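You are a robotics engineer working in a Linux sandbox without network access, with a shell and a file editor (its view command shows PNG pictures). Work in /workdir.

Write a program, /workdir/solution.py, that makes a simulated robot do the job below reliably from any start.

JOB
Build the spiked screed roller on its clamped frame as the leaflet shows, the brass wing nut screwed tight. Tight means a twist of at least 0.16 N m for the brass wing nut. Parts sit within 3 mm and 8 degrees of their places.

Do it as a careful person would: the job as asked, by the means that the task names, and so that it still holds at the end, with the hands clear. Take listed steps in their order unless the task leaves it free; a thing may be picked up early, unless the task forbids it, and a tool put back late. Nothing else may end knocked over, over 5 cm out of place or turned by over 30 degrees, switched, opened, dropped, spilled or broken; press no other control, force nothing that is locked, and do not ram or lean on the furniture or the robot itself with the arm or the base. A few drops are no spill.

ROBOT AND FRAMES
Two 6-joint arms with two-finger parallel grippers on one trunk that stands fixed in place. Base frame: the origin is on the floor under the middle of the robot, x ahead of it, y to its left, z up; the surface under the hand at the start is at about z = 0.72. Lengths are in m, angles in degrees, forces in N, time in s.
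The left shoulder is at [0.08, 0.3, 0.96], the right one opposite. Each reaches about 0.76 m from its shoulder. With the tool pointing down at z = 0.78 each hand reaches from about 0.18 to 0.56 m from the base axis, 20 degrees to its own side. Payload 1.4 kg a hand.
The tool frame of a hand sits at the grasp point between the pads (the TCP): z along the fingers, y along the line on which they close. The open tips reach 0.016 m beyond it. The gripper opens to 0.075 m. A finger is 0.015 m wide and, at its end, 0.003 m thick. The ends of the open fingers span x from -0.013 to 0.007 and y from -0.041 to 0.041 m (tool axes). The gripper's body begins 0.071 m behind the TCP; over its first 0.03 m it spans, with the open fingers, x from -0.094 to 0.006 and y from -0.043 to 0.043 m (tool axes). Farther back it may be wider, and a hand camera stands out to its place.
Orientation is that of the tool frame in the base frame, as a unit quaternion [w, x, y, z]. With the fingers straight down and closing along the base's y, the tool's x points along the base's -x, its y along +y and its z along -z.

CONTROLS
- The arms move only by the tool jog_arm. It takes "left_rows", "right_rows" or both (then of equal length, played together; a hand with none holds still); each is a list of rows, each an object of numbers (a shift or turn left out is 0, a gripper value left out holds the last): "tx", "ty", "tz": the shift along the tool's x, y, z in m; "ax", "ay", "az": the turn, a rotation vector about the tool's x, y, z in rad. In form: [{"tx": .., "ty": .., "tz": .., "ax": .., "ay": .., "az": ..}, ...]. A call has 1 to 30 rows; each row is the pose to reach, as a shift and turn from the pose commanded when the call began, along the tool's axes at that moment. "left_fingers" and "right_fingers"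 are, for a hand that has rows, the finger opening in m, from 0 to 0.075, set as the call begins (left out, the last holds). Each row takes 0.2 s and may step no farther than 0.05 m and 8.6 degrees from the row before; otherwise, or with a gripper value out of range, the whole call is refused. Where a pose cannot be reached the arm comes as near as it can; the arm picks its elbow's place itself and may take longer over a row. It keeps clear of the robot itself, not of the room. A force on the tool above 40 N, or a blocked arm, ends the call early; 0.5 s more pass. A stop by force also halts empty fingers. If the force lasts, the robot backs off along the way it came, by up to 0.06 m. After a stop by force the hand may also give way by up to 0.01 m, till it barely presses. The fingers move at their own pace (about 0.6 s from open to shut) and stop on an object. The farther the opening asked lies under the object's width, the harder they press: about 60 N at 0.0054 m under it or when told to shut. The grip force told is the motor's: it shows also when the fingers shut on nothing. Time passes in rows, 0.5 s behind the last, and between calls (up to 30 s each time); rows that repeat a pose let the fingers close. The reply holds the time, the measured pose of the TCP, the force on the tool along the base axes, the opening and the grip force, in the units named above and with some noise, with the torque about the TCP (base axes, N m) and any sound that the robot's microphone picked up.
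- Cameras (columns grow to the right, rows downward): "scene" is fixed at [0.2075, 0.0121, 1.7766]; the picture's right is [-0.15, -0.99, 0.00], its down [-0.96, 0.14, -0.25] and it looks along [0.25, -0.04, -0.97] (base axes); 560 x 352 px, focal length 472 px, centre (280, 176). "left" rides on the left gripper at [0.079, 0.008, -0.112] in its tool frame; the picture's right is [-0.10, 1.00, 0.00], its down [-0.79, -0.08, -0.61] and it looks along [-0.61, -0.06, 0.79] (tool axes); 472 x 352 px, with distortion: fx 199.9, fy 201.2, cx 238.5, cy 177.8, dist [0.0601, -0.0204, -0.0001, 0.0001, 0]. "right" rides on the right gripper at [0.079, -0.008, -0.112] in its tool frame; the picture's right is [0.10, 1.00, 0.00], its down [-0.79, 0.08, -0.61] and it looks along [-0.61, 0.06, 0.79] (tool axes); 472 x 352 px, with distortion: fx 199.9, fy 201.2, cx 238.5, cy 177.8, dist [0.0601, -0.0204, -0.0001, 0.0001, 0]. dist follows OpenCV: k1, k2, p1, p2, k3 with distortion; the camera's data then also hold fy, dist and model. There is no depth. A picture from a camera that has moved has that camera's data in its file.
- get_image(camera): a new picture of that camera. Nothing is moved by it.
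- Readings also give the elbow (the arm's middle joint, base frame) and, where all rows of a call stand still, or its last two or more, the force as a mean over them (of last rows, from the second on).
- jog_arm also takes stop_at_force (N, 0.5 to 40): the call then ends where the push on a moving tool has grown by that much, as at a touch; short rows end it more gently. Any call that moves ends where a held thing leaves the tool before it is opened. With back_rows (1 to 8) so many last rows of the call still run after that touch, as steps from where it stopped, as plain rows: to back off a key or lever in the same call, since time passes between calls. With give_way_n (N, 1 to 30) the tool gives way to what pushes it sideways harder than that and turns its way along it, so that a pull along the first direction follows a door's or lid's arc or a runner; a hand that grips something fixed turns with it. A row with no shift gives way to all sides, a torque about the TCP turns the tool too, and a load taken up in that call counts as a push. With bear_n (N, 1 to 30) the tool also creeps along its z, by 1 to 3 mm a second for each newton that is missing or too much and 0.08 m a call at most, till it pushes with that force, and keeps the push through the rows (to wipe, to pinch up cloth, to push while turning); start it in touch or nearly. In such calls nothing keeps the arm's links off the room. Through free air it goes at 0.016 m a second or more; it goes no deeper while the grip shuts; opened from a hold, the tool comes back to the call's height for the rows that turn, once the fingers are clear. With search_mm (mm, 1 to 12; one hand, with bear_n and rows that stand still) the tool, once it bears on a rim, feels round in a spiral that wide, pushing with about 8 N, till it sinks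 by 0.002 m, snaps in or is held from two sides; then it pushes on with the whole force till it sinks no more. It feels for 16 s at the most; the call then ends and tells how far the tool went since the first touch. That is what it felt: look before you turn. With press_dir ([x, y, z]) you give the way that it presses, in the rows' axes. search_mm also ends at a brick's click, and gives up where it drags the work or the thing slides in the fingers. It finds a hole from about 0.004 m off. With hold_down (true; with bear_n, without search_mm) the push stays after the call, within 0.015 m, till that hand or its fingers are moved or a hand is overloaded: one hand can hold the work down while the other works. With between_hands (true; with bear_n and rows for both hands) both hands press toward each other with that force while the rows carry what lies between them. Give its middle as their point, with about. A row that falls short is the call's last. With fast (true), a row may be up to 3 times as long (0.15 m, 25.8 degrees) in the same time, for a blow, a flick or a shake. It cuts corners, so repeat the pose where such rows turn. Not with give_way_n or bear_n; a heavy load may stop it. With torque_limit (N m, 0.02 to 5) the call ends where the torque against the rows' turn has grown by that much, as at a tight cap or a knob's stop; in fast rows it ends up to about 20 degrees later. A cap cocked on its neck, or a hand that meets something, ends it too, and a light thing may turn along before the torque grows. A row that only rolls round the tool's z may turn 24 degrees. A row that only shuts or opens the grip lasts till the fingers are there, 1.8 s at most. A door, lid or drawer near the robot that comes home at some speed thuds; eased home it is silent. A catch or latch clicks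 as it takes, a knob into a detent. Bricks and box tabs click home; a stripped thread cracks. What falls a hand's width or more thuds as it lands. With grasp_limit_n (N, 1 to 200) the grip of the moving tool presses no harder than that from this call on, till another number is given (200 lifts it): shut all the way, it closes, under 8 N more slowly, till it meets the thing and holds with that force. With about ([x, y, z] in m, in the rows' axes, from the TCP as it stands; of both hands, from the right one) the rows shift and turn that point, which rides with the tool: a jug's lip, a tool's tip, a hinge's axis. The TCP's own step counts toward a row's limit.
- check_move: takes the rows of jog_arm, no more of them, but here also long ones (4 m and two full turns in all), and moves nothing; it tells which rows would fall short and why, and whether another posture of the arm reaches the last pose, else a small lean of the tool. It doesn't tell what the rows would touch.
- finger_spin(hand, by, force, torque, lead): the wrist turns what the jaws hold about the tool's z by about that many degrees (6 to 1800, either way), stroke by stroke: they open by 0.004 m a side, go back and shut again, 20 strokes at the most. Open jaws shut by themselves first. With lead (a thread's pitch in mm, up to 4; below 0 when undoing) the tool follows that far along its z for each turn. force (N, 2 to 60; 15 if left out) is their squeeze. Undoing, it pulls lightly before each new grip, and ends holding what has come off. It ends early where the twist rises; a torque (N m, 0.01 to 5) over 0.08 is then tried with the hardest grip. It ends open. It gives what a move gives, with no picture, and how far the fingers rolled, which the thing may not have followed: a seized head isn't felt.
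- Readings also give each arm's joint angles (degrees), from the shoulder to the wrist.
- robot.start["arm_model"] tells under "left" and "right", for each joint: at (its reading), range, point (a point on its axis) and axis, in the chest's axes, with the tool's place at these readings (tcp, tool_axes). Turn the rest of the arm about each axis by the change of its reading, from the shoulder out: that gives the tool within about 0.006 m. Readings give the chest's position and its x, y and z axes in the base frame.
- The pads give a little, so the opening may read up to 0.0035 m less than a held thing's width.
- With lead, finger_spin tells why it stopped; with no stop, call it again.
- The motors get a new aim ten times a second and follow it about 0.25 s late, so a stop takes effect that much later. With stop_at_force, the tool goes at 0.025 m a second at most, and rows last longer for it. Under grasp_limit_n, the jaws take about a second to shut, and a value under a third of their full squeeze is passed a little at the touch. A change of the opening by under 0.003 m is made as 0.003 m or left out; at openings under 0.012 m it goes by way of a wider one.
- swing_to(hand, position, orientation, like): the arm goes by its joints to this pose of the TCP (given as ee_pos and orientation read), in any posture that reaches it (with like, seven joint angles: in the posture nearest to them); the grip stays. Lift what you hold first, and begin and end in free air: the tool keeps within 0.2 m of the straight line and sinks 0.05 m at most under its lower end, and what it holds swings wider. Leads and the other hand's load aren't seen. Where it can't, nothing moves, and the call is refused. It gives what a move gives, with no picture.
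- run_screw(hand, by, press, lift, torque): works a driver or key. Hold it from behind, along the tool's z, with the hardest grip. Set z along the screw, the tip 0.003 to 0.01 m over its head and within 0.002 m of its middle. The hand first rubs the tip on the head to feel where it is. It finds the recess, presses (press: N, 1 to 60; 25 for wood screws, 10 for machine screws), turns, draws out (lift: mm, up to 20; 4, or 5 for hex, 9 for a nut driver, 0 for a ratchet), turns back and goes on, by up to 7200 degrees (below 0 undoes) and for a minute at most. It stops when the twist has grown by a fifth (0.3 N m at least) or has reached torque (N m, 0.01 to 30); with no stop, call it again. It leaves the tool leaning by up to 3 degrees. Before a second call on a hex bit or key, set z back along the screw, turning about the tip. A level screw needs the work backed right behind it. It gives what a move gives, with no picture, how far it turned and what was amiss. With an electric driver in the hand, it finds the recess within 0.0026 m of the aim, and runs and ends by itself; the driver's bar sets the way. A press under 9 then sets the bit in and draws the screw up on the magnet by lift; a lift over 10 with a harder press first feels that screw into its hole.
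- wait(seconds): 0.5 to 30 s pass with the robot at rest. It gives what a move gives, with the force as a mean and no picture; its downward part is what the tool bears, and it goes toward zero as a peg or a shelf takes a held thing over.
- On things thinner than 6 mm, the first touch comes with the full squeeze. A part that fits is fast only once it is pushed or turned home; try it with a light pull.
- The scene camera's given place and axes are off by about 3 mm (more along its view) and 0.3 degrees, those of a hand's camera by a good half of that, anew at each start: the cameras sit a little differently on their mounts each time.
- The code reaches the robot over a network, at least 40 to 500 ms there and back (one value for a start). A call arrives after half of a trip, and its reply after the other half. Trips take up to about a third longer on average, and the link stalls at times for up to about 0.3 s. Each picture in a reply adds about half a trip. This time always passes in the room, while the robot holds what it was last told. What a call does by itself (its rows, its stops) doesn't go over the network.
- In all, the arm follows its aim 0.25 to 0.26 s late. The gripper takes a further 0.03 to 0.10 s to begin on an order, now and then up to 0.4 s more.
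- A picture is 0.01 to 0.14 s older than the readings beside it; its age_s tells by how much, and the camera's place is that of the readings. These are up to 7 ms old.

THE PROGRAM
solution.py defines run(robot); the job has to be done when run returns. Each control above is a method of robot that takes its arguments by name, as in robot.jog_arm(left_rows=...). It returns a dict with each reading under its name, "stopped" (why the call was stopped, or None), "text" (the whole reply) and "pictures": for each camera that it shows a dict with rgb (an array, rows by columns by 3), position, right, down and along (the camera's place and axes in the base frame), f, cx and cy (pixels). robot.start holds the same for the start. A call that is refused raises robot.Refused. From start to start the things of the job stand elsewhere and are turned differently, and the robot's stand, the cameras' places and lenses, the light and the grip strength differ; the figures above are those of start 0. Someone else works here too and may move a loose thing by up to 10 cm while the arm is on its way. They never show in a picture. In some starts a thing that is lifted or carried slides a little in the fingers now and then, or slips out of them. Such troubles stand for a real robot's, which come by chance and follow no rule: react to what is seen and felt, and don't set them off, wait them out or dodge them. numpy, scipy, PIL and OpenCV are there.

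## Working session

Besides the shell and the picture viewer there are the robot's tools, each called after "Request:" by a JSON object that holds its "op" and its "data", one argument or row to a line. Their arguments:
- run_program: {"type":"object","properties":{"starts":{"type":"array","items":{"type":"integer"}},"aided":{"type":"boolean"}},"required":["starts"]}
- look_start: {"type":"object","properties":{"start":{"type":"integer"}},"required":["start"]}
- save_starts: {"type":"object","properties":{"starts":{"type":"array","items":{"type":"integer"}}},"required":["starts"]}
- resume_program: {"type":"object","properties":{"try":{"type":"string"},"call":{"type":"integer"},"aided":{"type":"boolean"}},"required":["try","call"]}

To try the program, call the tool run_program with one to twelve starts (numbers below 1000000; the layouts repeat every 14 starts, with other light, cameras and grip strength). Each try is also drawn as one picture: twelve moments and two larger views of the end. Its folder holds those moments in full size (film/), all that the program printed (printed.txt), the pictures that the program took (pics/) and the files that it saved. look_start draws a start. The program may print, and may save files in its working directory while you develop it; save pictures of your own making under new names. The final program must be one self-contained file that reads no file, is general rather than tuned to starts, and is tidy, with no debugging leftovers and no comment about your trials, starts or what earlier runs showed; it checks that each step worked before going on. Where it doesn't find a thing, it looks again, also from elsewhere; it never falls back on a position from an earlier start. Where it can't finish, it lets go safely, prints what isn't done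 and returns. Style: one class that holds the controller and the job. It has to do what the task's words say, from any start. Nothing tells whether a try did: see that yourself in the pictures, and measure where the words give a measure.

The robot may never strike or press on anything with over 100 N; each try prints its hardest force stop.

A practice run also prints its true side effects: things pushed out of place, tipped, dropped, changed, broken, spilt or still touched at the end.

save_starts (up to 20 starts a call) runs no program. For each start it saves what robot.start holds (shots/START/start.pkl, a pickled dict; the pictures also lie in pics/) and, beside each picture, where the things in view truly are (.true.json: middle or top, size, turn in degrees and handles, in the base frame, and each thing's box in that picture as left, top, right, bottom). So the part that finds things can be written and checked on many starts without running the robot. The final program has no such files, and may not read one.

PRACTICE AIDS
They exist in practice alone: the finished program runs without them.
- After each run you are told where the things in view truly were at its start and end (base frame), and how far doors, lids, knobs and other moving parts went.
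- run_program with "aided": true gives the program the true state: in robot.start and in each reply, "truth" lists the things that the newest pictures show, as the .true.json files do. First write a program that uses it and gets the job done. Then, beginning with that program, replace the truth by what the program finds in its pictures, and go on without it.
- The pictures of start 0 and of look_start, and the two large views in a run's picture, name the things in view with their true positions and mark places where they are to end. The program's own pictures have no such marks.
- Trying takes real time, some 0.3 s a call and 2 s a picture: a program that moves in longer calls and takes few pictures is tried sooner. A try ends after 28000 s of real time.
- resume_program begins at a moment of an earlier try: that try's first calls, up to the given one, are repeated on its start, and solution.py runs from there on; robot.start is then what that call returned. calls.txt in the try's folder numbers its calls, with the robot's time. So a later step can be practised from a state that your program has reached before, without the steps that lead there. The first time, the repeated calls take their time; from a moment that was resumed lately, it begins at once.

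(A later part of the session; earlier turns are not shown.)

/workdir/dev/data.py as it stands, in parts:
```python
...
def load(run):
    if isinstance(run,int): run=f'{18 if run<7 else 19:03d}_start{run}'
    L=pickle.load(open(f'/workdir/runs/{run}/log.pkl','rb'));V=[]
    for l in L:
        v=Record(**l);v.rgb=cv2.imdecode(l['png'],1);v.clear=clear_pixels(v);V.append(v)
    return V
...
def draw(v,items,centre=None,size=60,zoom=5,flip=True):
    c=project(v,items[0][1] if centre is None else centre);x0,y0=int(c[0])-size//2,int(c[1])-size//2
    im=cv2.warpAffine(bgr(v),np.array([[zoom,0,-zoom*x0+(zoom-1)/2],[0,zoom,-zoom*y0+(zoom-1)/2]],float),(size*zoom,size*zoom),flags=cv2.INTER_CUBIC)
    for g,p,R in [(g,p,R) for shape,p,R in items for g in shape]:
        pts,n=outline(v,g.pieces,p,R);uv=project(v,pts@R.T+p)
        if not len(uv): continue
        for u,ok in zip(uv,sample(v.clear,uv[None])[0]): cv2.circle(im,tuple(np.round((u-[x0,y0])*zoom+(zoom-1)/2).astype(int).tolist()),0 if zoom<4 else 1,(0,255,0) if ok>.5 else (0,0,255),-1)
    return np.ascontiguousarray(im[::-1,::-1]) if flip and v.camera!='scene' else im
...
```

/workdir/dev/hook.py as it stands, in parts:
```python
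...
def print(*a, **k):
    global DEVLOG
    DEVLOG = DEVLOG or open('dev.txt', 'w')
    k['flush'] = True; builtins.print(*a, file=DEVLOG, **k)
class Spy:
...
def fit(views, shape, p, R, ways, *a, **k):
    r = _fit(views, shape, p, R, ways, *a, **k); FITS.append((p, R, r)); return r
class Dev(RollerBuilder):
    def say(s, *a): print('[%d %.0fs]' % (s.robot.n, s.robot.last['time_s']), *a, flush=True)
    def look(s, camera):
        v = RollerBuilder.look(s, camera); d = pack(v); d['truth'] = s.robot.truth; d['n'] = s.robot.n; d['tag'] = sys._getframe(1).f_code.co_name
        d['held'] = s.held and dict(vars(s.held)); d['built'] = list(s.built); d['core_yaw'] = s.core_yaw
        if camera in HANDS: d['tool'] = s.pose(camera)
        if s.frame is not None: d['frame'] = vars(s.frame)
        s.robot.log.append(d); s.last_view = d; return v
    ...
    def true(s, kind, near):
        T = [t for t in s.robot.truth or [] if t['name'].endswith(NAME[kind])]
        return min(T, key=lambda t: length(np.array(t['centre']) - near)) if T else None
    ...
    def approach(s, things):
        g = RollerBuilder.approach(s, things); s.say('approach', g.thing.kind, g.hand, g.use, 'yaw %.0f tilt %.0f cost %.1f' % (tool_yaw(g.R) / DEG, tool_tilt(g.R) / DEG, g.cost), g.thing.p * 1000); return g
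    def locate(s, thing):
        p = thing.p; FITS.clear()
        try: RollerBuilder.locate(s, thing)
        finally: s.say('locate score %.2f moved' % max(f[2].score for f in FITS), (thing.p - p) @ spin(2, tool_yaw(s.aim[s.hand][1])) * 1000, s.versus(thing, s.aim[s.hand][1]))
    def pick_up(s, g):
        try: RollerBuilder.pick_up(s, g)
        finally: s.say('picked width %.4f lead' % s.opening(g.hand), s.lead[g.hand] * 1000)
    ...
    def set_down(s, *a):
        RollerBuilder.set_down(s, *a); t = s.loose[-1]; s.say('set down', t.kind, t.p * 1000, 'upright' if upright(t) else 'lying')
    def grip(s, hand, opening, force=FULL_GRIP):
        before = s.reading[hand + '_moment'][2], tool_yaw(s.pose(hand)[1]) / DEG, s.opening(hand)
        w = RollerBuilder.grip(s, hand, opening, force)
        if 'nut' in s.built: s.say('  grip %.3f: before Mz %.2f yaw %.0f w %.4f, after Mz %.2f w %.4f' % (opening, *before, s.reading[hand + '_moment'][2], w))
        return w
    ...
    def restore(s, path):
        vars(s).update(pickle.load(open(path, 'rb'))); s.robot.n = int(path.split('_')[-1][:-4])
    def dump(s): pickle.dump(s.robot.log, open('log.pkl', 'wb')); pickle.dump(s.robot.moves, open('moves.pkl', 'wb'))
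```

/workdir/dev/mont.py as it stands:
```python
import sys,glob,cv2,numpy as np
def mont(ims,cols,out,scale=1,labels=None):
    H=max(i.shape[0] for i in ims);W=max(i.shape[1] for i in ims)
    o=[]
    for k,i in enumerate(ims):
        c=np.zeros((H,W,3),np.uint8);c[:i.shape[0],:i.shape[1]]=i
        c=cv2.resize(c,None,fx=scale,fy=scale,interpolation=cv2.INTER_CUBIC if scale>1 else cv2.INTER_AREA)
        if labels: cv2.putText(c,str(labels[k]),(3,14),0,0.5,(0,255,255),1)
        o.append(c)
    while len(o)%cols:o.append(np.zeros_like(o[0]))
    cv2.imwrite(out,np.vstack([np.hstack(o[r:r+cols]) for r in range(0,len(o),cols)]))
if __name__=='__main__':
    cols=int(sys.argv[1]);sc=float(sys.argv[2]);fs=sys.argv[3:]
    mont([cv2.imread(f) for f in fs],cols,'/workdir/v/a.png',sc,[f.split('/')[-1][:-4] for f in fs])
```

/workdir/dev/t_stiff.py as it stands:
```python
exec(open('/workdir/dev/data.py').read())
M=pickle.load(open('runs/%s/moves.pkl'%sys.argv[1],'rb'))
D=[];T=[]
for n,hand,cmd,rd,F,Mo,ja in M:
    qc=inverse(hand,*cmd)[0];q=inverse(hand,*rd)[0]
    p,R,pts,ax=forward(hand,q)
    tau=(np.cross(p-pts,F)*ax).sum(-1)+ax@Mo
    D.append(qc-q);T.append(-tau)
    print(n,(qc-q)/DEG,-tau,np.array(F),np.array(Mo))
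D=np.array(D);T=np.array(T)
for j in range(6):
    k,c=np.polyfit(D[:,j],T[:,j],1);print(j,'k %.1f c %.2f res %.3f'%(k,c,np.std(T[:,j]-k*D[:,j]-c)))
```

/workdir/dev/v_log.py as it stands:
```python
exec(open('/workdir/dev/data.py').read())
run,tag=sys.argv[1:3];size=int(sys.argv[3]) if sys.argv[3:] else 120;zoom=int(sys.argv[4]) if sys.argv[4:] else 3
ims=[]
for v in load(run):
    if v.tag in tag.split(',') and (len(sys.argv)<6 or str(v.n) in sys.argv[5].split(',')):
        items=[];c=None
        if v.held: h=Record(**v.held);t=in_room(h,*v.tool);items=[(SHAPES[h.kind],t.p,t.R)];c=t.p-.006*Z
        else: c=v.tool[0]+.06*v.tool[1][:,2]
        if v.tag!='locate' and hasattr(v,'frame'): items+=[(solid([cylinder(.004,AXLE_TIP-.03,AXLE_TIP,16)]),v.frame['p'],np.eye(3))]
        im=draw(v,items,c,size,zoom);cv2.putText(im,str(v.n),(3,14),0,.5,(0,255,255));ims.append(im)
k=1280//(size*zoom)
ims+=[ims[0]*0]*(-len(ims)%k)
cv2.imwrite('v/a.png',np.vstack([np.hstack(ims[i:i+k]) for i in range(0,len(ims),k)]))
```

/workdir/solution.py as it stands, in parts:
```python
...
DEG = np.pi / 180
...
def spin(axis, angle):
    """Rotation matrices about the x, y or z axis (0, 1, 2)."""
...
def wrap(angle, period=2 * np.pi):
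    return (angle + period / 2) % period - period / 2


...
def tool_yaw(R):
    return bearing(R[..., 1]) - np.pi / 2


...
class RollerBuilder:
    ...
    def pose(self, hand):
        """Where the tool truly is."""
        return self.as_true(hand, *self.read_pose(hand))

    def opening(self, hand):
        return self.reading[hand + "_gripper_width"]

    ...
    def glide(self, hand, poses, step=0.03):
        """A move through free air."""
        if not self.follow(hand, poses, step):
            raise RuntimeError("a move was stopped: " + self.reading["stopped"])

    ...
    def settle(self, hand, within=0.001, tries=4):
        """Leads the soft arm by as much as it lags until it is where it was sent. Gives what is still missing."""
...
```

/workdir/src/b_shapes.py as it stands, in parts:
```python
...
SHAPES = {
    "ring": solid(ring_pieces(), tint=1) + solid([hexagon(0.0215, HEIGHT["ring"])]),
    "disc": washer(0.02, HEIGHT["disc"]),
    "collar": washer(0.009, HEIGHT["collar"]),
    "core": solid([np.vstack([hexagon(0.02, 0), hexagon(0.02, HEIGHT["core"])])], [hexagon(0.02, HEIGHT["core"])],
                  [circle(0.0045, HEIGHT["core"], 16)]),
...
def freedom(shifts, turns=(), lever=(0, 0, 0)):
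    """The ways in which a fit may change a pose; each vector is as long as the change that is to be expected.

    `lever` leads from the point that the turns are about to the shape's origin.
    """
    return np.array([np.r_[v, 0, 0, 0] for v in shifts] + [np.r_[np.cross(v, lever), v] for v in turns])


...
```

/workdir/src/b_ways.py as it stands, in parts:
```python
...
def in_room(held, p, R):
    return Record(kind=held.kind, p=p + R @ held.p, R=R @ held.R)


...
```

```bash
cd /workdir && cat runs/026_start0/dev.txt | cut -c1-170; python dev/t_stiff.py 026_start0
```

```text
0.0077
164 [-0.05  0.25 -0.75  0.43 -0.19 -0.14] [-0.27 -0.45 -1.32 -0.9   0.09  0.03] [-3.3 -1.5 -1. ] [-0.05  0.02  0.03]
165 [-0.11  0.45 -0.16 -0.08 -0.15 -0.07] [ 0.14  0.38  0.33  0.12 -0.07  0.02] [ 0.2 -0.2  0.9] [-0.03  0.01 -0.01]
166 [-0.19  0.56 -0.27 -0.06 -0.25 -0.23] [ 0.07  0.31  0.45  0.19 -0.03 -0.  ] [0.7 0.3 0.8] [-0.04  0.06 -0.01]
168 [ 1.55  0.07  0.   -0.01 -0.42 -0.15] [ 1.68 -0.5  -0.05 -0.04 -0.13 -0.11] [ 3.5 -2.5 -0.7] [0.35 0.52 0.19]
169 [-0.12 -0.03  0.08 -0.05 -0.37 -0.11] [-0.3  -0.46 -0.42 -0.07  0.07 -0.17] [-0.7  0.7 -1.4] [ 0.12 -0.13 -0.15]
170 [-1.52 -0.    0.01  0.01  0.31 -0.04] [-1.85 -0.37 -0.42 -0.14  0.13  0.06] [-2.8  3.6 -1. ] [-0.47 -0.41 -0.27]
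171 [ 0.17  0.06 -0.08  0.12  0.42 -0.01] [ 0.04 -1.18 -1.68 -0.8  -0.04  0.08] [-2.2 -1.6 -2.7] [ 0.02 -0.14  0.04]
172 [ 0.15  1.71  0.49 -0.67  0.35  0.05] [-0.1   1.83  0.01 -0.25 -0.01  0.03] [-5.3 -3.1  3.6] [ 0.19 -0.42 -0.01]
173 [ 0.03 -0.11  0.41 -0.52  0.22  0.03] [-0.11  0.09  1.61  0.87 -0.06  0.09] [5.1 3.5 0.7] [-0.36  0.31  0.01]
174 [ 0.2  -2.02  0.44 -0.61  0.44  0.1 ] [ 0.14 -2.46 -0.59  0.1  -0.1   0.01] [ 5.1  3.  -5.3] [-0.2   0.24 -0.04]
175 [-0.04 -0.15  0.33 -0.41  0.17 -0.02] [ 0.52  1.04  1.38  0.45 -0.13  0.02] [2.5 0.2 3.1] [-0.18  0.4   0.03]
176 [-0.13  0.25  1.25  1.02 -0.05 -0.19] [ 0.13  1.35  1.85  0.86 -0.05 -0.  ] [2.5 1.3 3.1] [-0.08  0.12 -0.01]
177 [ 0.06  0.22 -0.61  0.93  0.04 -0.16] [ 0.01  0.35 -0.05  0.18 -0.04  0.03] [-1.4 -0.9 -0.3] [ 0.25 -0.49 -0.01]
178 [ 0.02 -0.29 -1.26 -0.85 -0.1  -0.24] [ 0.14  0.09 -0.78 -0.3  -0.11  0.03] [-2.9 -2.1 -0.6] [ 0.21 -0.45 -0.04]
179 [ 0.07 -0.07  0.13 -0.08 -0.05 -0.18] [ 0.35  0.76  1.3   0.53 -0.04  0.03] [2.8 0.7 2.2] [-0.11  0.32  0.08]
180 [ 0.02 -0.03  0.09  4.77 -0.06 -0.26] [-0.28 -0.24  0.81  0.65  0.04 -0.04] [ 2.9  2.7 -0.9] [-0.04 -0.04 -0.06]
181 [ 0.2  -0.01  0.16 -0.16  0.   -0.2 ] [-0.42  0.19  1.47  0.84  0.01 -0.14] [3.7 3.9 0.6] [-0.22  0.19 -0.2 ]
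182 [ 0.08 -0.06  0.09 -4.83 -0.15 -0.25] [-0.22  0.88  0.39 -0.13  0.01 -0.1 ] [-1.4  0.   2.7] [-0.18  0.22 -0.13]
183 [-0.07  0.09 -0.27  0.44 -0.1  -0.27] [-0.17  0.34 -0.52 -0.3   0.07  0.01] [-2.9 -1.5  0.4] [ 0.15 -0.24  0.03]
184 [-0.12  0.1  -0.24  0.34  3.62 -0.8 ] [ 0.01  0.4   0.69  0.35  0.29 -0.1 ] [1.4 0.4 0.9] [0.25 0.23 0.18]
185 [-0.15  0.17 -0.34  0.52 -0.9  -0.75] [ 0.21  0.33  1.38  0.8  -0.16 -0.2 ] [3.6 2.4 0.7] [-0.07  0.13 -0.26]
186 [ 0.01  0.13 -0.27  0.43 -4.42 -0.24] [ 0.33 -0.05  0.74  0.34 -0.57  0.01] [2.6 1.9 0.4] [-0.55  0.07 -0.42]
187 [ 0.03  0.16 -0.38  0.49  0.12 -0.14] [ 0.05  0.17  0.06  0.05 -0.07 -0.  ] [-0.3 -0.2  0.2] [ 0.01 -0.1  -0.05]
188 [-0.21  0.11 -0.28  0.39 -0.86  3.38] [ 0.28  0.35  0.19  0.17 -0.3   0.57] [ 0.2 -1.3  0.3] [-0.25 -0.44  0.28]
189 [-0.09  0.17 -0.37  0.5  -0.77 -1.15] [-0.24 -0.08 -0.08  0.08 -0.01 -0.22] [-0.7  0.8 -0.6] [ 0.1  -0.17 -0.25]
190 [ 0.05  0.09 -0.18  0.31  0.4  -3.94] [-0.02 -0.05 -0.2  -0.09  0.2  -0.66] [-1.   0.4 -0.2] [ 0.45  0.21 -0.39]
191 [-0.03  0.01  0.07 -0.08  0.21  0.24] [ 0.67 -0.17 -0.26 -0.13 -0.02  0.05] [ 0.6 -1.8 -0.4] [0.2  0.1  0.19]
0 k 60.1 c 0.04 res 0.301
1 k 61.0 c 0.03 res 0.535
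2 k 55.1 c 0.30 res 0.758
3 k 4.7 c 0.12 res 0.434
4 k 6.3 c -0.03 res 0.089
5 k 9.8 c 0.01 res 0.058
```

```bash
cd /workdir; awk '/^\[657/{p=1} p' runs/024_start0/printed.txt | grep -v -E "axle|CHECK|^$" | cut -c1-175 | head -70
```

```text
[657 955s] SEATED collar [('0.40', array([-1.8,  3.2, -2.5]))] [('ring', 0.877), ('disc', 0.768), ('disc', 0.908)]
[657 955s] checkpoint 12 cpu 132
[660 961s] approach nut right shift yaw 80 tilt 0 cost 13.1 [ 427.  -369.3  728. ]
[661 961s] locate score 0.60 moved [-2.2  1.3  0. ] vs truth [-3.5  3.8  0. ] tilt 90/90 dyaw -2
[663 963s] approach nut right shift yaw 84 tilt 0 cost 12.2 [ 425.4 -371.2  728. ]
[672 978s] picked width 0.0118 lead [-0.4 -0.1 -1.8]
[678 990s] set down nut [ 370. -207.  728.] lying
[689 995s] approach nut right shift yaw -82 tilt -10 cost 12.2 [ 370. -207.  728.]
[690 995s] locate score 0.48 moved [-9.2  2.6  0. ] vs truth [ 2.  -1.5  0. ] tilt 90/90 dyaw -2
[705 1008s] approach nut right shift yaw -76 tilt -10 cost 12.2 [ 371.3 -197.5  728. ]
[710 1015s] picked width 0.0118 lead [-0.4 -0.1 -1.8]
[717 1026s] set down nut [ 364.8 -219.   728. ] lying
[720 1032s] approach nut right raise yaw -84 tilt -20 cost 0.6 [ 364.8 -219.   728. ]
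[721 1032s] locate score 0.23 moved [14.4  1.5 -8. ] vs truth [ 0.  -1.3  2.5] tilt 0/90 dyaw -46
[724 1037s] approach nut right fit yaw -44 tilt 30 cost 1.8 [ 367.8 -233.2  720. ]
[731 1045s] picked width 0.0128 lead [-0.3  1.  -2.1]
[735 1053s] held ['0.14', '0.28'] change [ 4.9 -3.  -7.6] [-0.   5.2 -0. ] vs truth [12.2  7.8 -5.6] tilt 5/78 dyaw -39
[740 1057s] held ['0.31', '0.32'] change [ 1.1 -1.5  0.8] [ 0.  -0.7  0.6] vs truth [13.2  5.6 -4.6] tilt 1/75 dyaw -40
[742 1060s] held ['0.26', '0.26'] change [-0.3 -0.3 -0.3] [-0.  -0.2  0. ] vs truth [12.9  5.9 -4.2] tilt 1/74 dyaw -40
[744 1062s] held ['0.28', '0.28'] change [-0.1 -0.3  0.2] [ 0.   0.1 -0.1] vs truth [13.2  6.3 -4.3] tilt 1/74 dyaw -40
[746 1064s] held ['0.28', '0.28'] change [-0.2  0.   0.1] [-0.  -0.4  0. ] vs truth [13.1  6.4 -4.2] tilt 1/73 dyaw -40
[748 1072s] sweep nut right [ 5.4  1.7 -4.5] yaw 89 off 56 tilt 35
[750 1079s] screw_on False [-4.3  4.5  7.3]
[756 1087s] held ['0.21', '0.22'] change [-0.4 -0.9 -0.4] [-0.   0.5 -0.1] vs truth [11.7  5.5 -5.1] tilt 1/65 dyaw -44
[758 1089s] held ['0.22', '0.22'] change [-0.7 -0.5 -0.8] [-0.   0.5 -0.1] vs truth [12.4  5.1 -6.1] tilt 1/65 dyaw -44
[760 1092s] held ['0.25', '0.26'] change [-0.3 -0.5  0.1] [-0.   0.3 -0.1] vs truth [12.8  5.3 -5.8] tilt 2/65 dyaw -45
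[762 1094s] held ['0.28', '0.29'] change [-0.   0.2  0.1] [0.  0.7 0.4] vs truth [12.6  4.9 -4.9] tilt 2/65 dyaw -44
[766 1097s] held ['0.22', '0.25'] change [0.  0.1 0.1] [0.  0.4 0.2] vs truth [11.1  4.1 -5. ] tilt 1/63 dyaw -44
[768 1100s] held ['0.24', '0.26'] change [-0.4 -0.3 -0. ] [-0.   0.7 -0.1] vs truth [12.1  4.9 -5.1] tilt 1/63 dyaw -44
[770 1108s] sweep nut right [ 6.6  1.2 -2.9] yaw 88 off 56 tilt 36
[772 1114s] screw_on False [-1.9  4.3  9.3]
[779 1123s] held ['0.17', '0.18'] change [-0.3 -0.2 -0.6] [-0.   0.6 -0.2] vs truth [12.6  4.9 -4.4] tilt 1/61 dyaw -46
[781 1126s] held ['0.24', '0.26'] change [-0.5 -0.1 -0.7] [-0.  -0.4 -0.1] vs truth [11.5  5.2 -6.1] tilt 1/62 dyaw -46
[783 1134s] sweep nut right [ 5.8  1.3 -2.8] yaw 88 off 56 tilt 37
[785 1140s] screw_on False [-3.9  6.8  5.8]
[790 1147s] held ['0.26', '0.29'] change [-0.1 -0.2 -0.2] [ 0.  -0.9  0.3] vs truth [11.1  4.8 -5.2] tilt 1/61 dyaw -46
[792 1150s] held ['0.25', '0.26'] change [-0.2 -0.3 -0.1] [-0.  -0.1  0.1] vs truth [11.   4.7 -5.5] tilt 1/61 dyaw -46
[794 1152s] held ['0.22', '0.26'] change [ 1.6  0.2 -0. ] [-0.  -4.7  0.1] vs truth [12.7  4.6 -6.3] tilt 5/61 dyaw -46
[800 1157s] held ['0.23', '0.25'] change [0.  0.5 0.2] [0.  0.3 0.2] vs truth [10.4  4.4 -7.1] tilt 1/65 dyaw -46
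[802 1159s] held ['0.23', '0.22'] change [ 0.1 -0.1  0.1] [-0.  -0.1 -0.1] vs truth [11.4  4.9 -6.8] tilt 0/65 dyaw -46
[804 1167s] sweep nut right [ 5.6  0.6 -4.6] yaw 88 off 55 tilt 32
[806 1174s] screw_on False [-4.   3.4  4.2]
[812 1182s] held ['0.21', '0.22'] change [ 0.   0.1 -0.3] [ 0.  -0.2  0.7] vs truth [11.   5.3 -6.5] tilt 0/63 dyaw -48
[814 1184s] held ['0.26', '0.25'] change [-0.3 -0.6 -0.8] [-0.  -0.1 -0.1] vs truth [10.4  4.4 -6.7] tilt 0/63 dyaw -49
[816 1187s] held ['0.26', '0.27'] change [0.  0.2 0.3] [ 0.  -0.1  0.4] vs truth [11.   5.1 -6.3] tilt 0/63 dyaw -47
[818 1189s] held ['0.28', '0.30'] change [-0.6 -0.7 -0.4] [-0.   0.2 -0.3] vs truth [10.   3.8 -6.6] tilt 1/63 dyaw -49
[820 1191s] held ['0.27', '0.27'] change [0.5 0.5 0.4] [ 0.  -0.4  0.3] vs truth [10.4  4.9 -6.4] tilt 0/63 dyaw -48
[822 1194s] held ['0.23', '0.24'] change [-0.1  0.1  0.1] [-0.   0.1  0.1] vs truth [ 9.6  4.2 -6.6] tilt 0/63 dyaw -48
[824 1202s] sweep nut right [ 6.   0.5 -4.2] yaw 88 off 55 tilt 32
[826 1208s] screw_on False [-0.4  3.9  9.6]
[831 1216s] held ['0.29', '0.30'] change [ 0.1 -0.1 -0.4] [ 0.  -0.1  0.1] vs truth [11.5  4.9 -7.1] tilt 0/64 dyaw -48
[833 1218s] held ['0.29', '0.28'] change [ 0.2 -0.1 -0.1] [-0.   0.1 -0.5] vs truth [11.3  4.9 -7. ] tilt 1/64 dyaw -49
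[835 1220s] held ['0.27', '0.26'] change [-0.  -0.4 -0.3] [-0.   0.1 -0.1] vs truth [11.2  5.2 -7.3] tilt 1/64 dyaw -49
[837 1223s] held ['0.26', '0.28'] change [0.1 0.2 0.1] [0.  0.  0.2] vs truth [11.7  4.6 -7. ] tilt 1/64 dyaw -49
[839 1225s] held ['0.27', '0.24'] change [ 0.3  0.2 -0.3] [-0.  -0.1 -0.3] vs truth [11.5  5.  -8.1] tilt 1/63 dyaw -49
[841 1228s] held ['0.25', '0.27'] change [ 0.4 -0.3  0.1] [0.  0.1 0.1] vs truth [12.   4.3 -8.1] tilt 1/64 dyaw -49
[843 1236s] sweep nut right [ 6.7  4.  -4.5] yaw 87 off 54 tilt 31
[845 1242s] screw_on False [-5.1  6.   8.9]
[850 1249s] held ['0.26', '0.27'] change [-0.1 -0.  -0.3] [-0.  -0.  -0.5] vs truth [12.7  4.8 -7.8] tilt 1/63 dyaw -50
[852 1252s] held ['0.27', '0.28'] change [ 0.   0.1 -0.2] [-0.  -0.1 -0.2] vs truth [12.1  4.4 -8.3] tilt 0/63 dyaw -50
[854 1254s] held ['0.27', '0.28'] change [ 0.2  0.2 -0.1] [ 0.  -0.1  0. ] vs truth [11.7  4.4 -8.3] tilt 0/64 dyaw -50
[856 1256s] held ['0.27', '0.28'] change [ 0.1 -0.3 -0. ] [-0.   0.1 -0.1] vs truth [11.5  3.8 -8.3] tilt 1/64 dyaw -50
[858 1264s] sweep nut right [ 6.3 -1.1 -2.8] yaw 87 off 55 tilt 31
[860 1271s] screw_on False [1.  4.4 9.6]
[868 1287s] set down nut [ 367.7 -136.2  720. ] upright
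[915 1334s] searched [('nut', [349.0, -125.0], '0.08')]
[918 1342s] approach nut right raise yaw -62 tilt -20 cost 1.3 [ 349.3 -125.4  728. ]
[919 1342s] locate score 0.46 moved [0.7 3.  0. ] vs truth [-0.7 -2.5  0. ] tilt 90/90 dyaw -1
[921 1344s] approach nut right raise yaw -72 tilt -20 cost 0.2 [ 352.2 -124.6  728. ]
[925 1349s] picked width 0.0106 lead [-0.3  0.4 -1.2]
```

```bash
cd /workdir && python dev/v_log.py 024_start0 locate,fetch 80 4 $(python - <<'E'
import pickle
L=pickle.load(open('/workdir/runs/024_start0/log.pkl','rb'))
print(','.join(str(l['n']) for l in L if l['n']>657 and l['tag'] in('locate','fetch')))
E
)
```

```text
(no output)
```

View /workdir/v/a.png

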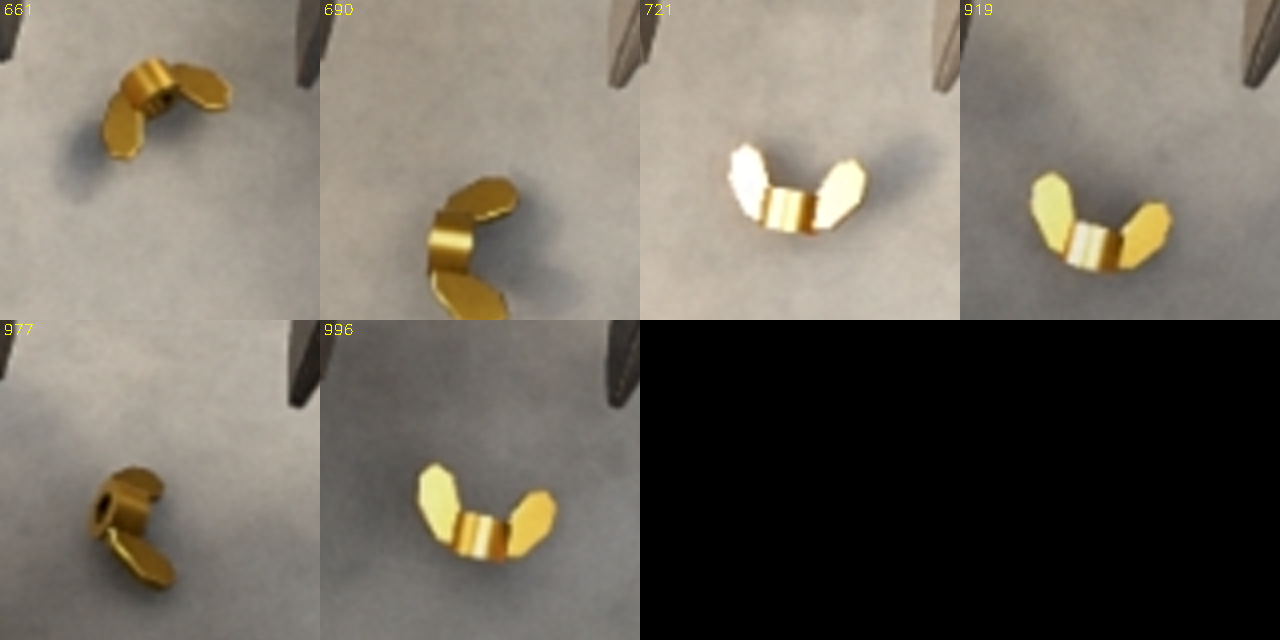

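```bash
cd /workdir && awk '/^\[918/{p=1} p' runs/024_start0/printed.txt | grep -v -E "axle|CHECK|^$" | cut -c1-175 | head -30; python - <<'E'
import pickle
L=pickle.load(open('/workdir/runs/024_start0/log.pkl','rb'))
for l in L:
    if l['n']>655 and l['tag'] in ('locate','is_seated'): print(l['n'],l['tag'],[(t['centre'],t.get('yaw'),t.get('tilt')) for t in l['truth'] if 'nut' in t['name']], l['tool'][0].round(3))
E
```

```text
[918 1342s] approach nut right raise yaw -62 tilt -20 cost 1.3 [ 349.3 -125.4  728. ]
[919 1342s] locate score 0.46 moved [0.7 3.  0. ] vs truth [-0.7 -2.5  0. ] tilt 90/90 dyaw -1
[921 1344s] approach nut right raise yaw -72 tilt -20 cost 0.2 [ 352.2 -124.6  728. ]
[925 1349s] picked width 0.0106 lead [-0.3  0.4 -1.2]
Setback: the fingers missed the nut
[973 1397s] searched [('nut', [348.0, -131.0], '0.14')]
[976 1406s] approach nut right shift yaw -58 tilt 20 cost 13.1 [ 347.8 -130.8  732.2]
[977 1406s] locate score 0.62 moved [0.4 1.1 0. ] vs truth [-0.4 -1.9 -0.1] tilt 120/120 dyaw 0
[979 1409s] approach nut right shift yaw -58 tilt 20 cost 12.2 [ 348.9 -130.5  732.2]
[985 1416s] picked width 0.0102 lead [ 0.6 -1.  -0.1]
[992 1427s] set down nut [298.6 -80.8 728. ] lying
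[995 1434s] approach nut right raise yaw -44 tilt -20 cost 0.6 [298.6 -80.8 728. ]
[996 1434s] locate score 0.49 moved [6.6 0.9 0. ] vs truth [-0.5 -2.4  0. ] tilt 90/90 dyaw -5
[998 1437s] approach nut right raise yaw -55 tilt -20 cost 0.2 [304.  -84.8 728. ]
[1005 1445s] picked width 0.0000 lead [1.3 1.7 2.4]
Setback: the fingers missed the nut
Traceback (most recent call last):
  File "solution.py", line 1602, in run
    b.build()
    ~~~~~~~^^
  File "solution.py", line 1499, in build
    self.add(ORDER[len(self.built)])
    ~~~~~~~~^^^^^^^^^^^^^^^^^^^^^^^^
  File "solution.py", line 1575, in add
    RollerBuilder.add(s, kind); s.checkpoint()
    ~~~~~~~~~~~~~~~~~^^^^^^^^^
  File "solution.py", line 1486, in add
    self.fetch(kind)
    ~~~~~~~~~~^^^^^^
  File "solution.py", line 1294, in fetch
657 is_seated [([0.434, -0.378, 0.728], 26.0, 90), ([0.343, 0.445, 0.73], -90.0, 0), ([0.413, 0.445, 0.73], -89.0, 0)] [ 0.378 -0.086  0.951]
661 locate [([0.434, -0.378, 0.728], 26.0, 90)] [ 0.425 -0.412  0.82 ]
690 locate [([0.362, -0.196, 0.728], -84.0, 90)] [ 0.366 -0.225  0.814]
721 locate [([0.369, -0.233, 0.728], 2.0, 90)] [ 0.369 -0.262  0.82 ]
919 locate [([0.358, -0.134, 0.728], 19.0, 90), ([0.343, 0.445, 0.73], -90.0, 0)] [ 0.368 -0.168  0.822]
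977 locate [([0.344, -0.136, 0.727], -48.0, 120), ([0.343, 0.445, 0.73], -90.0, 0), ([0.413, 0.445, 0.73], -89.0, 0), ([0.343, 0.325, 0.73], -91.0, 0)] [ 0.319 -0.107  0.818]
996 locate [([0.312, -0.092, 0.728], 40.0, 90), ([0.343, 0.445, 0.73], -90.0, 0), ([0.413, 0.445, 0.73], -89.0, 0)] [ 0.331 -0.112  0.82 ]
```

```bash
cd /workdir && cat > dev/tail2.py <<'E'
def stage(b, tag):
    v = b.look(b.hand); b.robot.log[-1]['tag'] = 'stage'
    t = b.true('nut', b.pose(b.hand)[0]); p, R = b.pose(b.hand)
    b.say(tag, 'w %.4f' % b.opening(b.hand), t and ((np.array(t['centre']) - p) @ spin(2, tool_yaw(R)) * 1000, wrap(t['yaw'] - tool_yaw(R) / DEG - 90, 180), t['tilt']))
def run(robot):
    b = Dev(Spy(robot)); b.restore('/workdir/runs/024_start0/state_657.pkl')
    try:
        trials = 0
        while trials < 6:
            thing = b.approach([t for t in b.loose if t.kind == 'nut']).thing
            b.locate(thing)
            t = b.true('nut', thing.p)
            g = b.approach([thing])
            if g.use != 'raise':
                b.pick_up(g); b.set_down(); continue
            hand = g.hand
            b.glide(hand, [(g.ready, g.R)]); b.settle(hand, 0.002, 2); b.glide(hand, [(g.p, g.R)], 0.01); b.settle(hand)
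            stage(b, 'open')
            if trials % 2 == 0:
                b.grip(hand, 0.041); stage(b, '41')
                b.grip(hand, 0, 6); stage(b, '6N')
                b.grip(hand, 0, 25); stage(b, '25N')
            b.grip(hand, 0); stage(b, 'full')
            b.grip(hand, g.opening); b.glide(hand, [(g.ready, g.R), (g.view, g.R)], 0.015)
            trials += 1
    except Exception: print(traceback.format_exc())
    b.dump()
E
cat src/*.py dev/hook.py dev/tail2.py > solution.py
```

```text
(no output)
```

Request:
{"op": "resume_program", "data": {
  "try": "024_start0",
  "call": 657,
  "aided": true
}}

```text
start 0: the program ran to its end; ended at 1007 s after 53 calls; force stops 0; side effects: none; picture: runs/027_start0/film.png
truly, at the start (base frame, m): six-sided core middle [0.508, -0.156, 0.798], turned -96.0 degrees; spike ring middle [0.308, -0.086, 0.728], turned 174.0 degrees; spike ring middle [0.394, -0.1, 0.728], turned -7.0 degrees; spike ring middle [0.439, 0.061, 0.728], turned -27.0 degrees; spike ring middle [0.443, 0.186, 0.728], turned -119.0 degrees; spike ring middle [0.33, 0.232, 0.728], turned 45.0 degrees; spike ring middle [0.539, 0.131, 0.728], turned -2.0 degrees; spike ring middle [0.633, 0.009, 0.728], turned 121.0 degrees; spike ring middle [0.645, 0.155, 0.728], turned -83.0 degrees; end disc middle [0.574, -0.259, 0.726], turned 6.0 degrees; end disc middle [0.433, -0.184, 0.726], turned 179.0 degrees; steel collar middle [0.424, -0.308, 0.725], turned -45.0 degrees; brass wing nut middle [0.434, -0.378, 0.728], turned 26.0 degrees; square walnut block middle [0.413, 0.342, 0.73], turned -91.0 degrees; short walnut block middle [0.343, 0.325, 0.73], turned -91.0 degrees; short walnut block middle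 [0.483, 0.325, 0.73], turned -89.0 degrees
truly, at the end (base frame, m): six-sided core middle [0.458, -0.05, 0.838], turned -127.0 degrees; spike ring middle [0.458, -0.05, 0.845], turned 116.0 degrees; spike ring middle [0.458, -0.05, 0.782], turned -3.0 degrees; spike ring middle [0.458, -0.05, 0.798], turned -3.0 degrees; spike ring middle [0.458, -0.05, 0.829], turned -123.0 degrees; spike ring middle [0.458, -0.05, 0.861], turned -64.0 degrees; spike ring middle [0.458, -0.05, 0.814], turned -3.0 degrees; spike ring middle [0.458, -0.05, 0.893], turned 113.0 degrees; spike ring middle [0.458, -0.05, 0.877], turned -125.0 degrees; end disc middle [0.445, -0.026, 0.734], turned 161.0 degrees; steel collar middle [0.436, -0.047, 0.905], turned -20.0 degrees; brass wing nut middle [0.347, -0.181, 0.728], turned 44.0 degrees; peg block middle [0.501, -0.158, 0.74], turned -96.0 degrees; oak sample middle [0.568, -0.425, 0.728], turned -3.0 degrees; walnut sample middle [0.578, -0.5, 0.728], turned -2.0 degrees; long walnut block middle [0.343, 0.445, 0.73], turned -90.0 degrees
truly, parts that move: blue mailer left front ear turns from 90 (shut) to 0 (open) degrees: -0 at the start, -0 to -0 on the way, -0 at the end; blue mailer left inner wall turns from 90 (shut) to 0 (open) degrees: -0 at the start, -0 to -0 on the way, -0 at the end; blue mailer left wall top turns from 90 (shut) to 0 (open) degrees: -0 at the start, -0 to -0 on the way, -0 at the end; blue mailer front wall turns from 90 (shut) to 0 (open) degrees: 0 at the start, 0 to 0 on the way, 0 at the end; blue mailer left outer wall turns from 90 (shut) to 0 (open) degrees: -0 at the start, -0 to -0 on the way, -0 at the end
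```

```bash
cd /workdir && cat runs/027_start0/dev.txt | grep -v CHECK | cut -c1-150; python dev/v_log.py 027_start0 stage 105 2
```

```text
[660 962s] approach nut right shift yaw 80 tilt 0 cost 13.1 [ 427.  -369.3  728. ]
[661 962s] locate score 0.60 moved [-2.2  0.8  0. ] vs truth [-3.5  3.3  0. ] tilt 90/90 dyaw -2
[663 964s] approach nut right shift yaw 84 tilt 0 cost 12.2 [ 425.9 -371.3  728. ]
[671 973s] picked width 0.0314 lead [ 0.2  0.1 -1.9]
[680 988s] set down nut [ 369.2 -206.8  728. ] lying
[691 993s] approach nut right shift yaw -82 tilt -10 cost 12.2 [ 369.2 -206.8  728. ]
[692 993s] locate score 0.31 moved [-2.1  8.6  0. ] vs truth [ 2.9 -2.5  0. ] tilt 90/90 dyaw -2
[702 998s] approach nut right shift yaw -76 tilt -10 cost 12.2 [ 377.4 -203.5  728. ]
[708 1005s] picked width 0.0314 lead [-1.2 -0.2 -1.5]
  STOP 710 jog_arm stopped in row 1 (right hand): the held thing left the tool; the commanded pose is now the measured one
Traceback (most recent call last):
  File "solution.py", line 1622, in run
    b.pick_up(g); b.set_down(); continue
                  ~~~~~~~~~~^^
  File "solution.py", line 1596, in set_down
    RollerBuilder.set_down(s, *a); t = s.loose[-1]; s.say('set down', t.kind, t.p * 1000, 'upright' if upright(t) else 'lying')
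    ~~~~~~~~~~~~~~~~~~~~~~^^^^^^^
  File "solution.py", line 1276, in set_down
    if self.travel((spot.p + 0.06 * Z, spot.R), then=[(spot.p, spot.R)]):
       ~~~~~~~~~~~^^^^^^^^^^^^^^^^^^^^^^^^^^^^^^^^^^^^^^^^^^^^^^^^^^^^^^
  File "solution.py", line 927, in travel
    self.glide(self.hand, way)
    ~~~~~~~~~~^^^^^^^^^^^^^^^^
  File "solution.py", line 874, in glide
    raise RuntimeError("a move was stopped: " + self.reading["stopped"])
RuntimeError: a move was stopped: stopped in row 1 (right hand): the held thing left the tool; the commanded pose is now the measured one
Traceback (most recent call last):
  File "/workdir/dev/v_log.py", line 12, in <module>
    ims+=[ims[0]*0]*(-len(ims)%k)
          ~~~^^^
IndexError: list index out of range
```

```bash
cd /workdir; python dev/v_log.py 024_start0 line_up 100 3 106,135,528,614,643,181,501,735 && cp v/a.png v/b.png && python dev/v_log.py 024_start2 line_up 100 3 110,144,197,557,586,654,482,535 && python -c "
import cv2,numpy as np
cv2.imwrite('/workdir/v/a.png',np.vstack([cv2.imread('/workdir/v/b.png'),cv2.imread('/workdir/v/a.png')]))"
```

```text
(no output)
```

View /workdir/v/a.png

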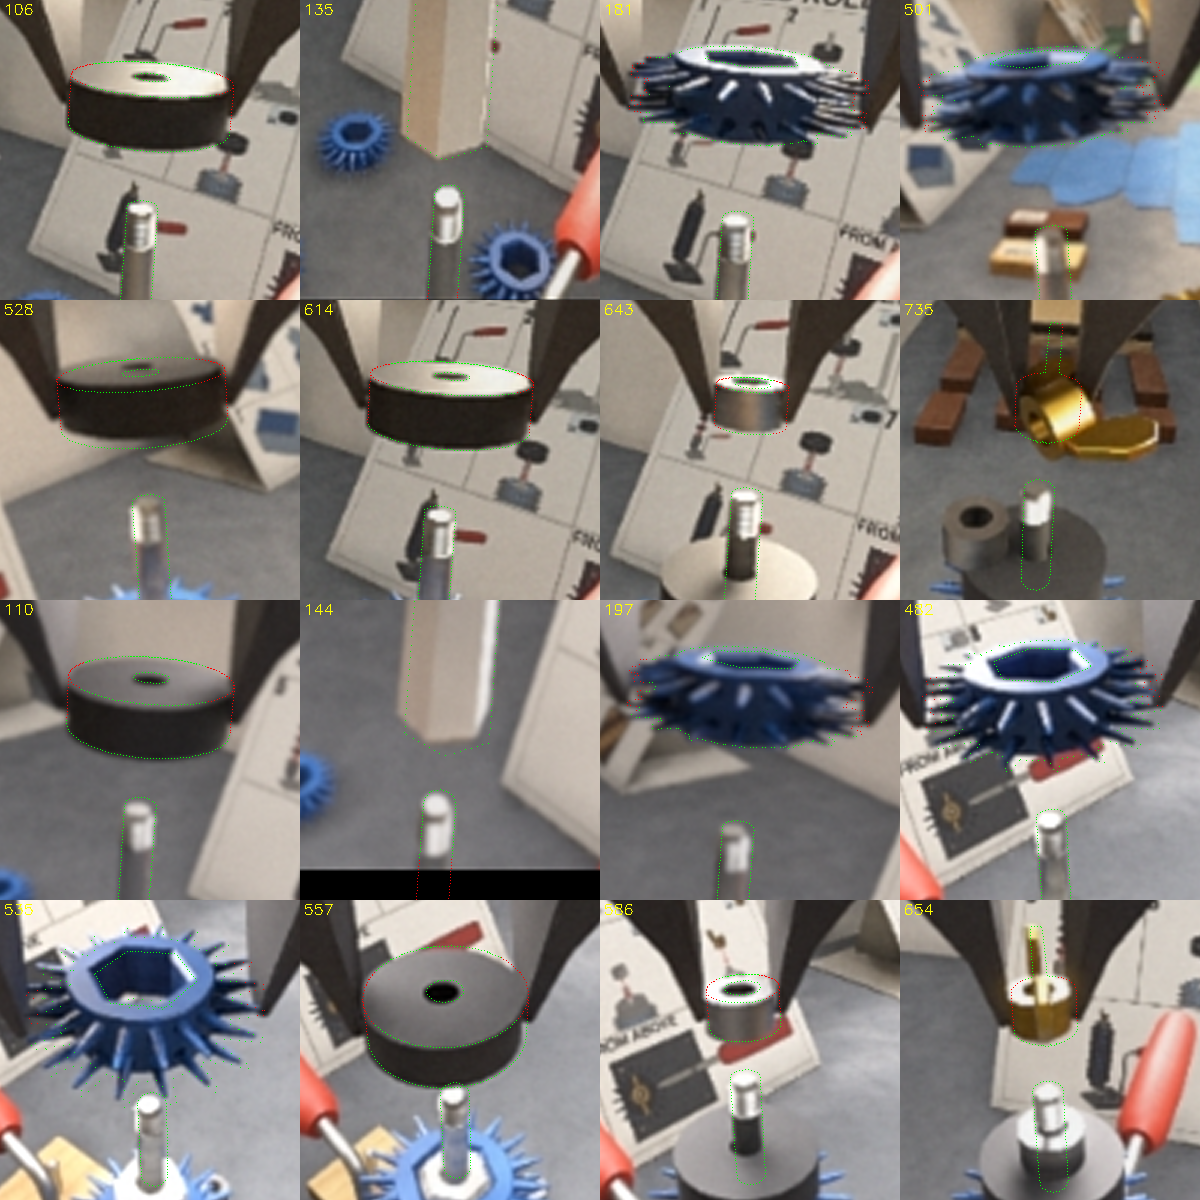

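```bash
cd /workdir && cat > dev/t_held.py <<'E'
exec(open('/workdir/dev/data.py').read())
def firsts(run):
    out=[];prev=None
    for v in load(run):
        if v.tag=='line_up' and prev!='line_up': out.append(v)
        prev=v.tag
    return out
if __name__=='__main__':
    ims=[]
    for run,ns in (('024_start0',(528,643)),('024_start1',(108,187))):
        for v in firsts(run):
            if v.n in ns:
                h=Record(**v.held);p,R=v.tool;part=in_room(h,p,R);lever=part.p-p-.012*R[:,2]
                for scale,blurs in ((1,(1.3,.5)),(4,(3,1.3,.5))):
                    f=fit([v],SHAPES[h.kind],part.p,part.R,freedom([.0015*scale*R[:,0],.0015*scale*R[:,2],.001*R[:,1]],[2*scale*DEG*R[:,1]],lever),blurs,.01)
                    print(v.n,scale,f.score,f.seen)
                    ims.append(draw(v,[(SHAPES[h.kind],f.p,f.R)],part.p+.005*Z,75,4))
    cv2.imwrite('v/a.png',np.vstack([np.hstack(ims[:4]),np.hstack(ims[4:])]))
E
python dev/t_held.py
```

```text
528 1 0.5205269052701869 0.717687074829932
528 4 0.7096743559265375 0.7859778597785978
643 1 0.6562142932875245 0.5448717948717948
643 4 0.7883488436183119 0.6027397260273972
108 1 0.6399567620342325 0.7379310344827587
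108 4 0.7465101466501044 0.8044280442804428
187 1 0.6271698080996816 0.7294520547945206
187 4 0.757184920726075 0.7948717948717948
```

View /workdir/v/a.png

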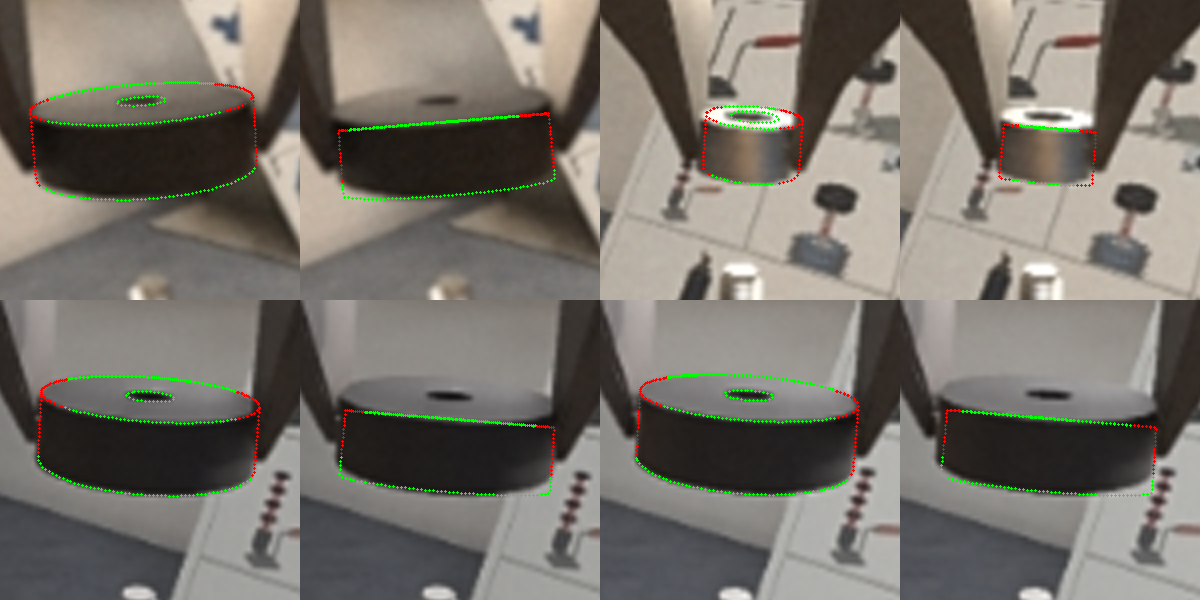

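```bash
cd /workdir && awk '/^\[649/{p=1} p' runs/024_start2/printed.txt | grep -v -E "^$" | cut -c1-260 | head -40; tail -50 runs/024_start2/printed.txt | grep -v "^$" | tail -4 | cut -c1-200; grep frame runs/024_start2/printed.txt | cut -c1-40; ls runs/024_start2/film
```

```text
[649 1035s] picked width 0.0148 lead [ 0.3  1.1 -2.7]
[654 1041s] held ['0.58', '0.59'] change [1.  1.1 0.3] [0.  1.3 0.6] vs truth [ 3.2 -1.  -1. ] tilt 1/0 dyaw 1
[654 1041s] axle 0.30 at -0.1, miss -0.7
[656 1044s] held ['0.55', '0.60'] change [ 0.5 -0.1 -0.2] [0.  0.8 0.1] vs truth [ 3.3 -0.5 -1.4] tilt 2/0 dyaw 1
[656 1044s] axle 0.28 at -0.6, miss -0.3
[661 1048s] held ['0.57', '0.61'] change [ 0.5 -0.2 -0.4] [0.  0.3 0. ] vs truth [ 3.3 -1.  -1.7] tilt 1/2 dyaw 1
[661 1048s] axle 0.29 at 0.2, miss 1.9
[663 1051s] held ['0.60', '0.61'] change [ 0.5 -0.2 -0.3] [-0.  -0.1 -0.5] vs truth [ 4.3 -0.8 -2.1] tilt 1/2 dyaw 0
[663 1051s] axle 0.29 at 0.0, miss 0.2
[665 1059s] sweep nut left [ 3.3 -0.1 -2.9] yaw 26 off 58 tilt 32
[668 1067s] screw_on True [ 1.1 -3.7 -4.2]
[671 1070s] SEATED nut [('0.51', array([-1.2, -0.1,  3.2]))] [('disc', 0.768), ('llar', 0.919), (' nut', 0.943)]
[671 1070s] checkpoint 13 cpu 127
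[672 1072s]   grip 0.056: before Mz 0.02 yaw -84 w 0.0293, after Mz 0.03 w 0.0563
[673 1073s]   grip 0.056: before Mz 0.03 yaw -84 w 0.0563, after Mz 0.00 w 0.0563
[674 1075s]   grip 0.056: before Mz 0.00 yaw -84 w 0.0563, after Mz 0.03 w 0.0563
[675 1076s]   grip 0.056: before Mz 0.03 yaw -84 w 0.0563, after Mz 0.00 w 0.0563
[678 1082s]   grip 0.056: before Mz -0.01 yaw -60 w 0.0708, after Mz 0.01 w 0.0557
[679 1084s]   grip 0.056: before Mz 0.01 yaw -60 w 0.0557, after Mz 0.02 w 0.0557
[683 1097s]   grip 0.000: before Mz -0.02 yaw -254 w 0.0557, after Mz -0.03 w 0.0000
[685 1104s]   grip 0.056: before Mz 0.01 yaw -24 w 0.0000, after Mz 0.03 w 0.0557
[689 1114s]   grip 0.000: before Mz 0.05 yaw -249 w 0.0557, after Mz 0.02 w 0.0000
[691 1121s]   grip 0.056: before Mz 0.05 yaw -24 w 0.0000, after Mz -0.03 w 0.0554
[695 1128s]   grip 0.000: before Mz -0.10 yaw 4 w 0.0554, after Mz -0.03 w 0.0000
[697 1132s]   grip 0.056: before Mz 0.04 yaw -24 w 0.0000, after Mz -0.01 w 0.0565
[701 1142s]   grip 0.000: before Mz -0.06 yaw -249 w 0.0565, after Mz 0.00 w 0.0000
[703 1149s]   grip 0.056: before Mz 0.02 yaw -23 w 0.0000, after Mz -0.04 w 0.0551
[707 1156s]   grip 0.000: before Mz -0.06 yaw 4 w 0.0551, after Mz 0.00 w 0.0000
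[709 1159s]   grip 0.056: before Mz 0.01 yaw -24 w 0.0000, after Mz 0.01 w 0.0563
[713 1169s]   grip 0.000: before Mz -0.07 yaw -249 w 0.0563, after Mz 0.01 w 0.0000
[715 1176s]   grip 0.056: before Mz 0.02 yaw -23 w 0.0000, after Mz 0.02 w 0.0554
[719 1183s]   grip 0.000: before Mz 0.04 yaw 8 w 0.0560, after Mz -0.03 w 0.0000
[721 1186s]   grip 0.056: before Mz 0.03 yaw -23 w 0.0000, after Mz -0.01 w 0.0563
[725 1197s]   grip 0.000: before Mz -0.02 yaw -249 w 0.0563, after Mz -0.03 w 0.0000
[727 1204s]   grip 0.056: before Mz 0.03 yaw -24 w 0.0000, after Mz -0.02 w 0.0563
[731 1210s]   grip 0.000: before Mz 0.02 yaw 8 w 0.0563, after Mz -0.02 w 0.0000
[733 1214s]   grip 0.056: before Mz 0.04 yaw -23 w 0.0000, after Mz -0.04 w 0.0560
[737 1225s]   grip 0.000: before Mz -0.01 yaw -249 w 0.0560, after Mz -0.02 w 0.0000
[739 1231s]   grip 0.056: before Mz 0.05 yaw -24 w 0.0000, after Mz 0.02 w 0.0563
[741 1236s]   grip 0.000: before Mz -0.01 yaw 9 w 0.0563, after Mz 0.00 w 0.0000
[888 1649s]   grip 0.000: before Mz -0.01 yaw 8 w 0.0563, after Mz 0.03 w 0.0000
[890 1652s]   grip 0.056: before Mz 0.02 yaw -24 w 0.0000, after Mz 0.02 w 0.0557
tight 0.03 4199.73263288899 0.04924693260842168 949.1478838766429 -2.259044445167708
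END built 13 cpu 130
frame [459.6  50.2 720. ] [('ri', np.flo
00_0s.png
01_40s.png
02_87s.png
03_155s.png
04_244s.png
05_395s.png
06_607s.png
07_790s.png
08_972s.png
09_1139s.png
10_1411s.png
11_1660s.png
```

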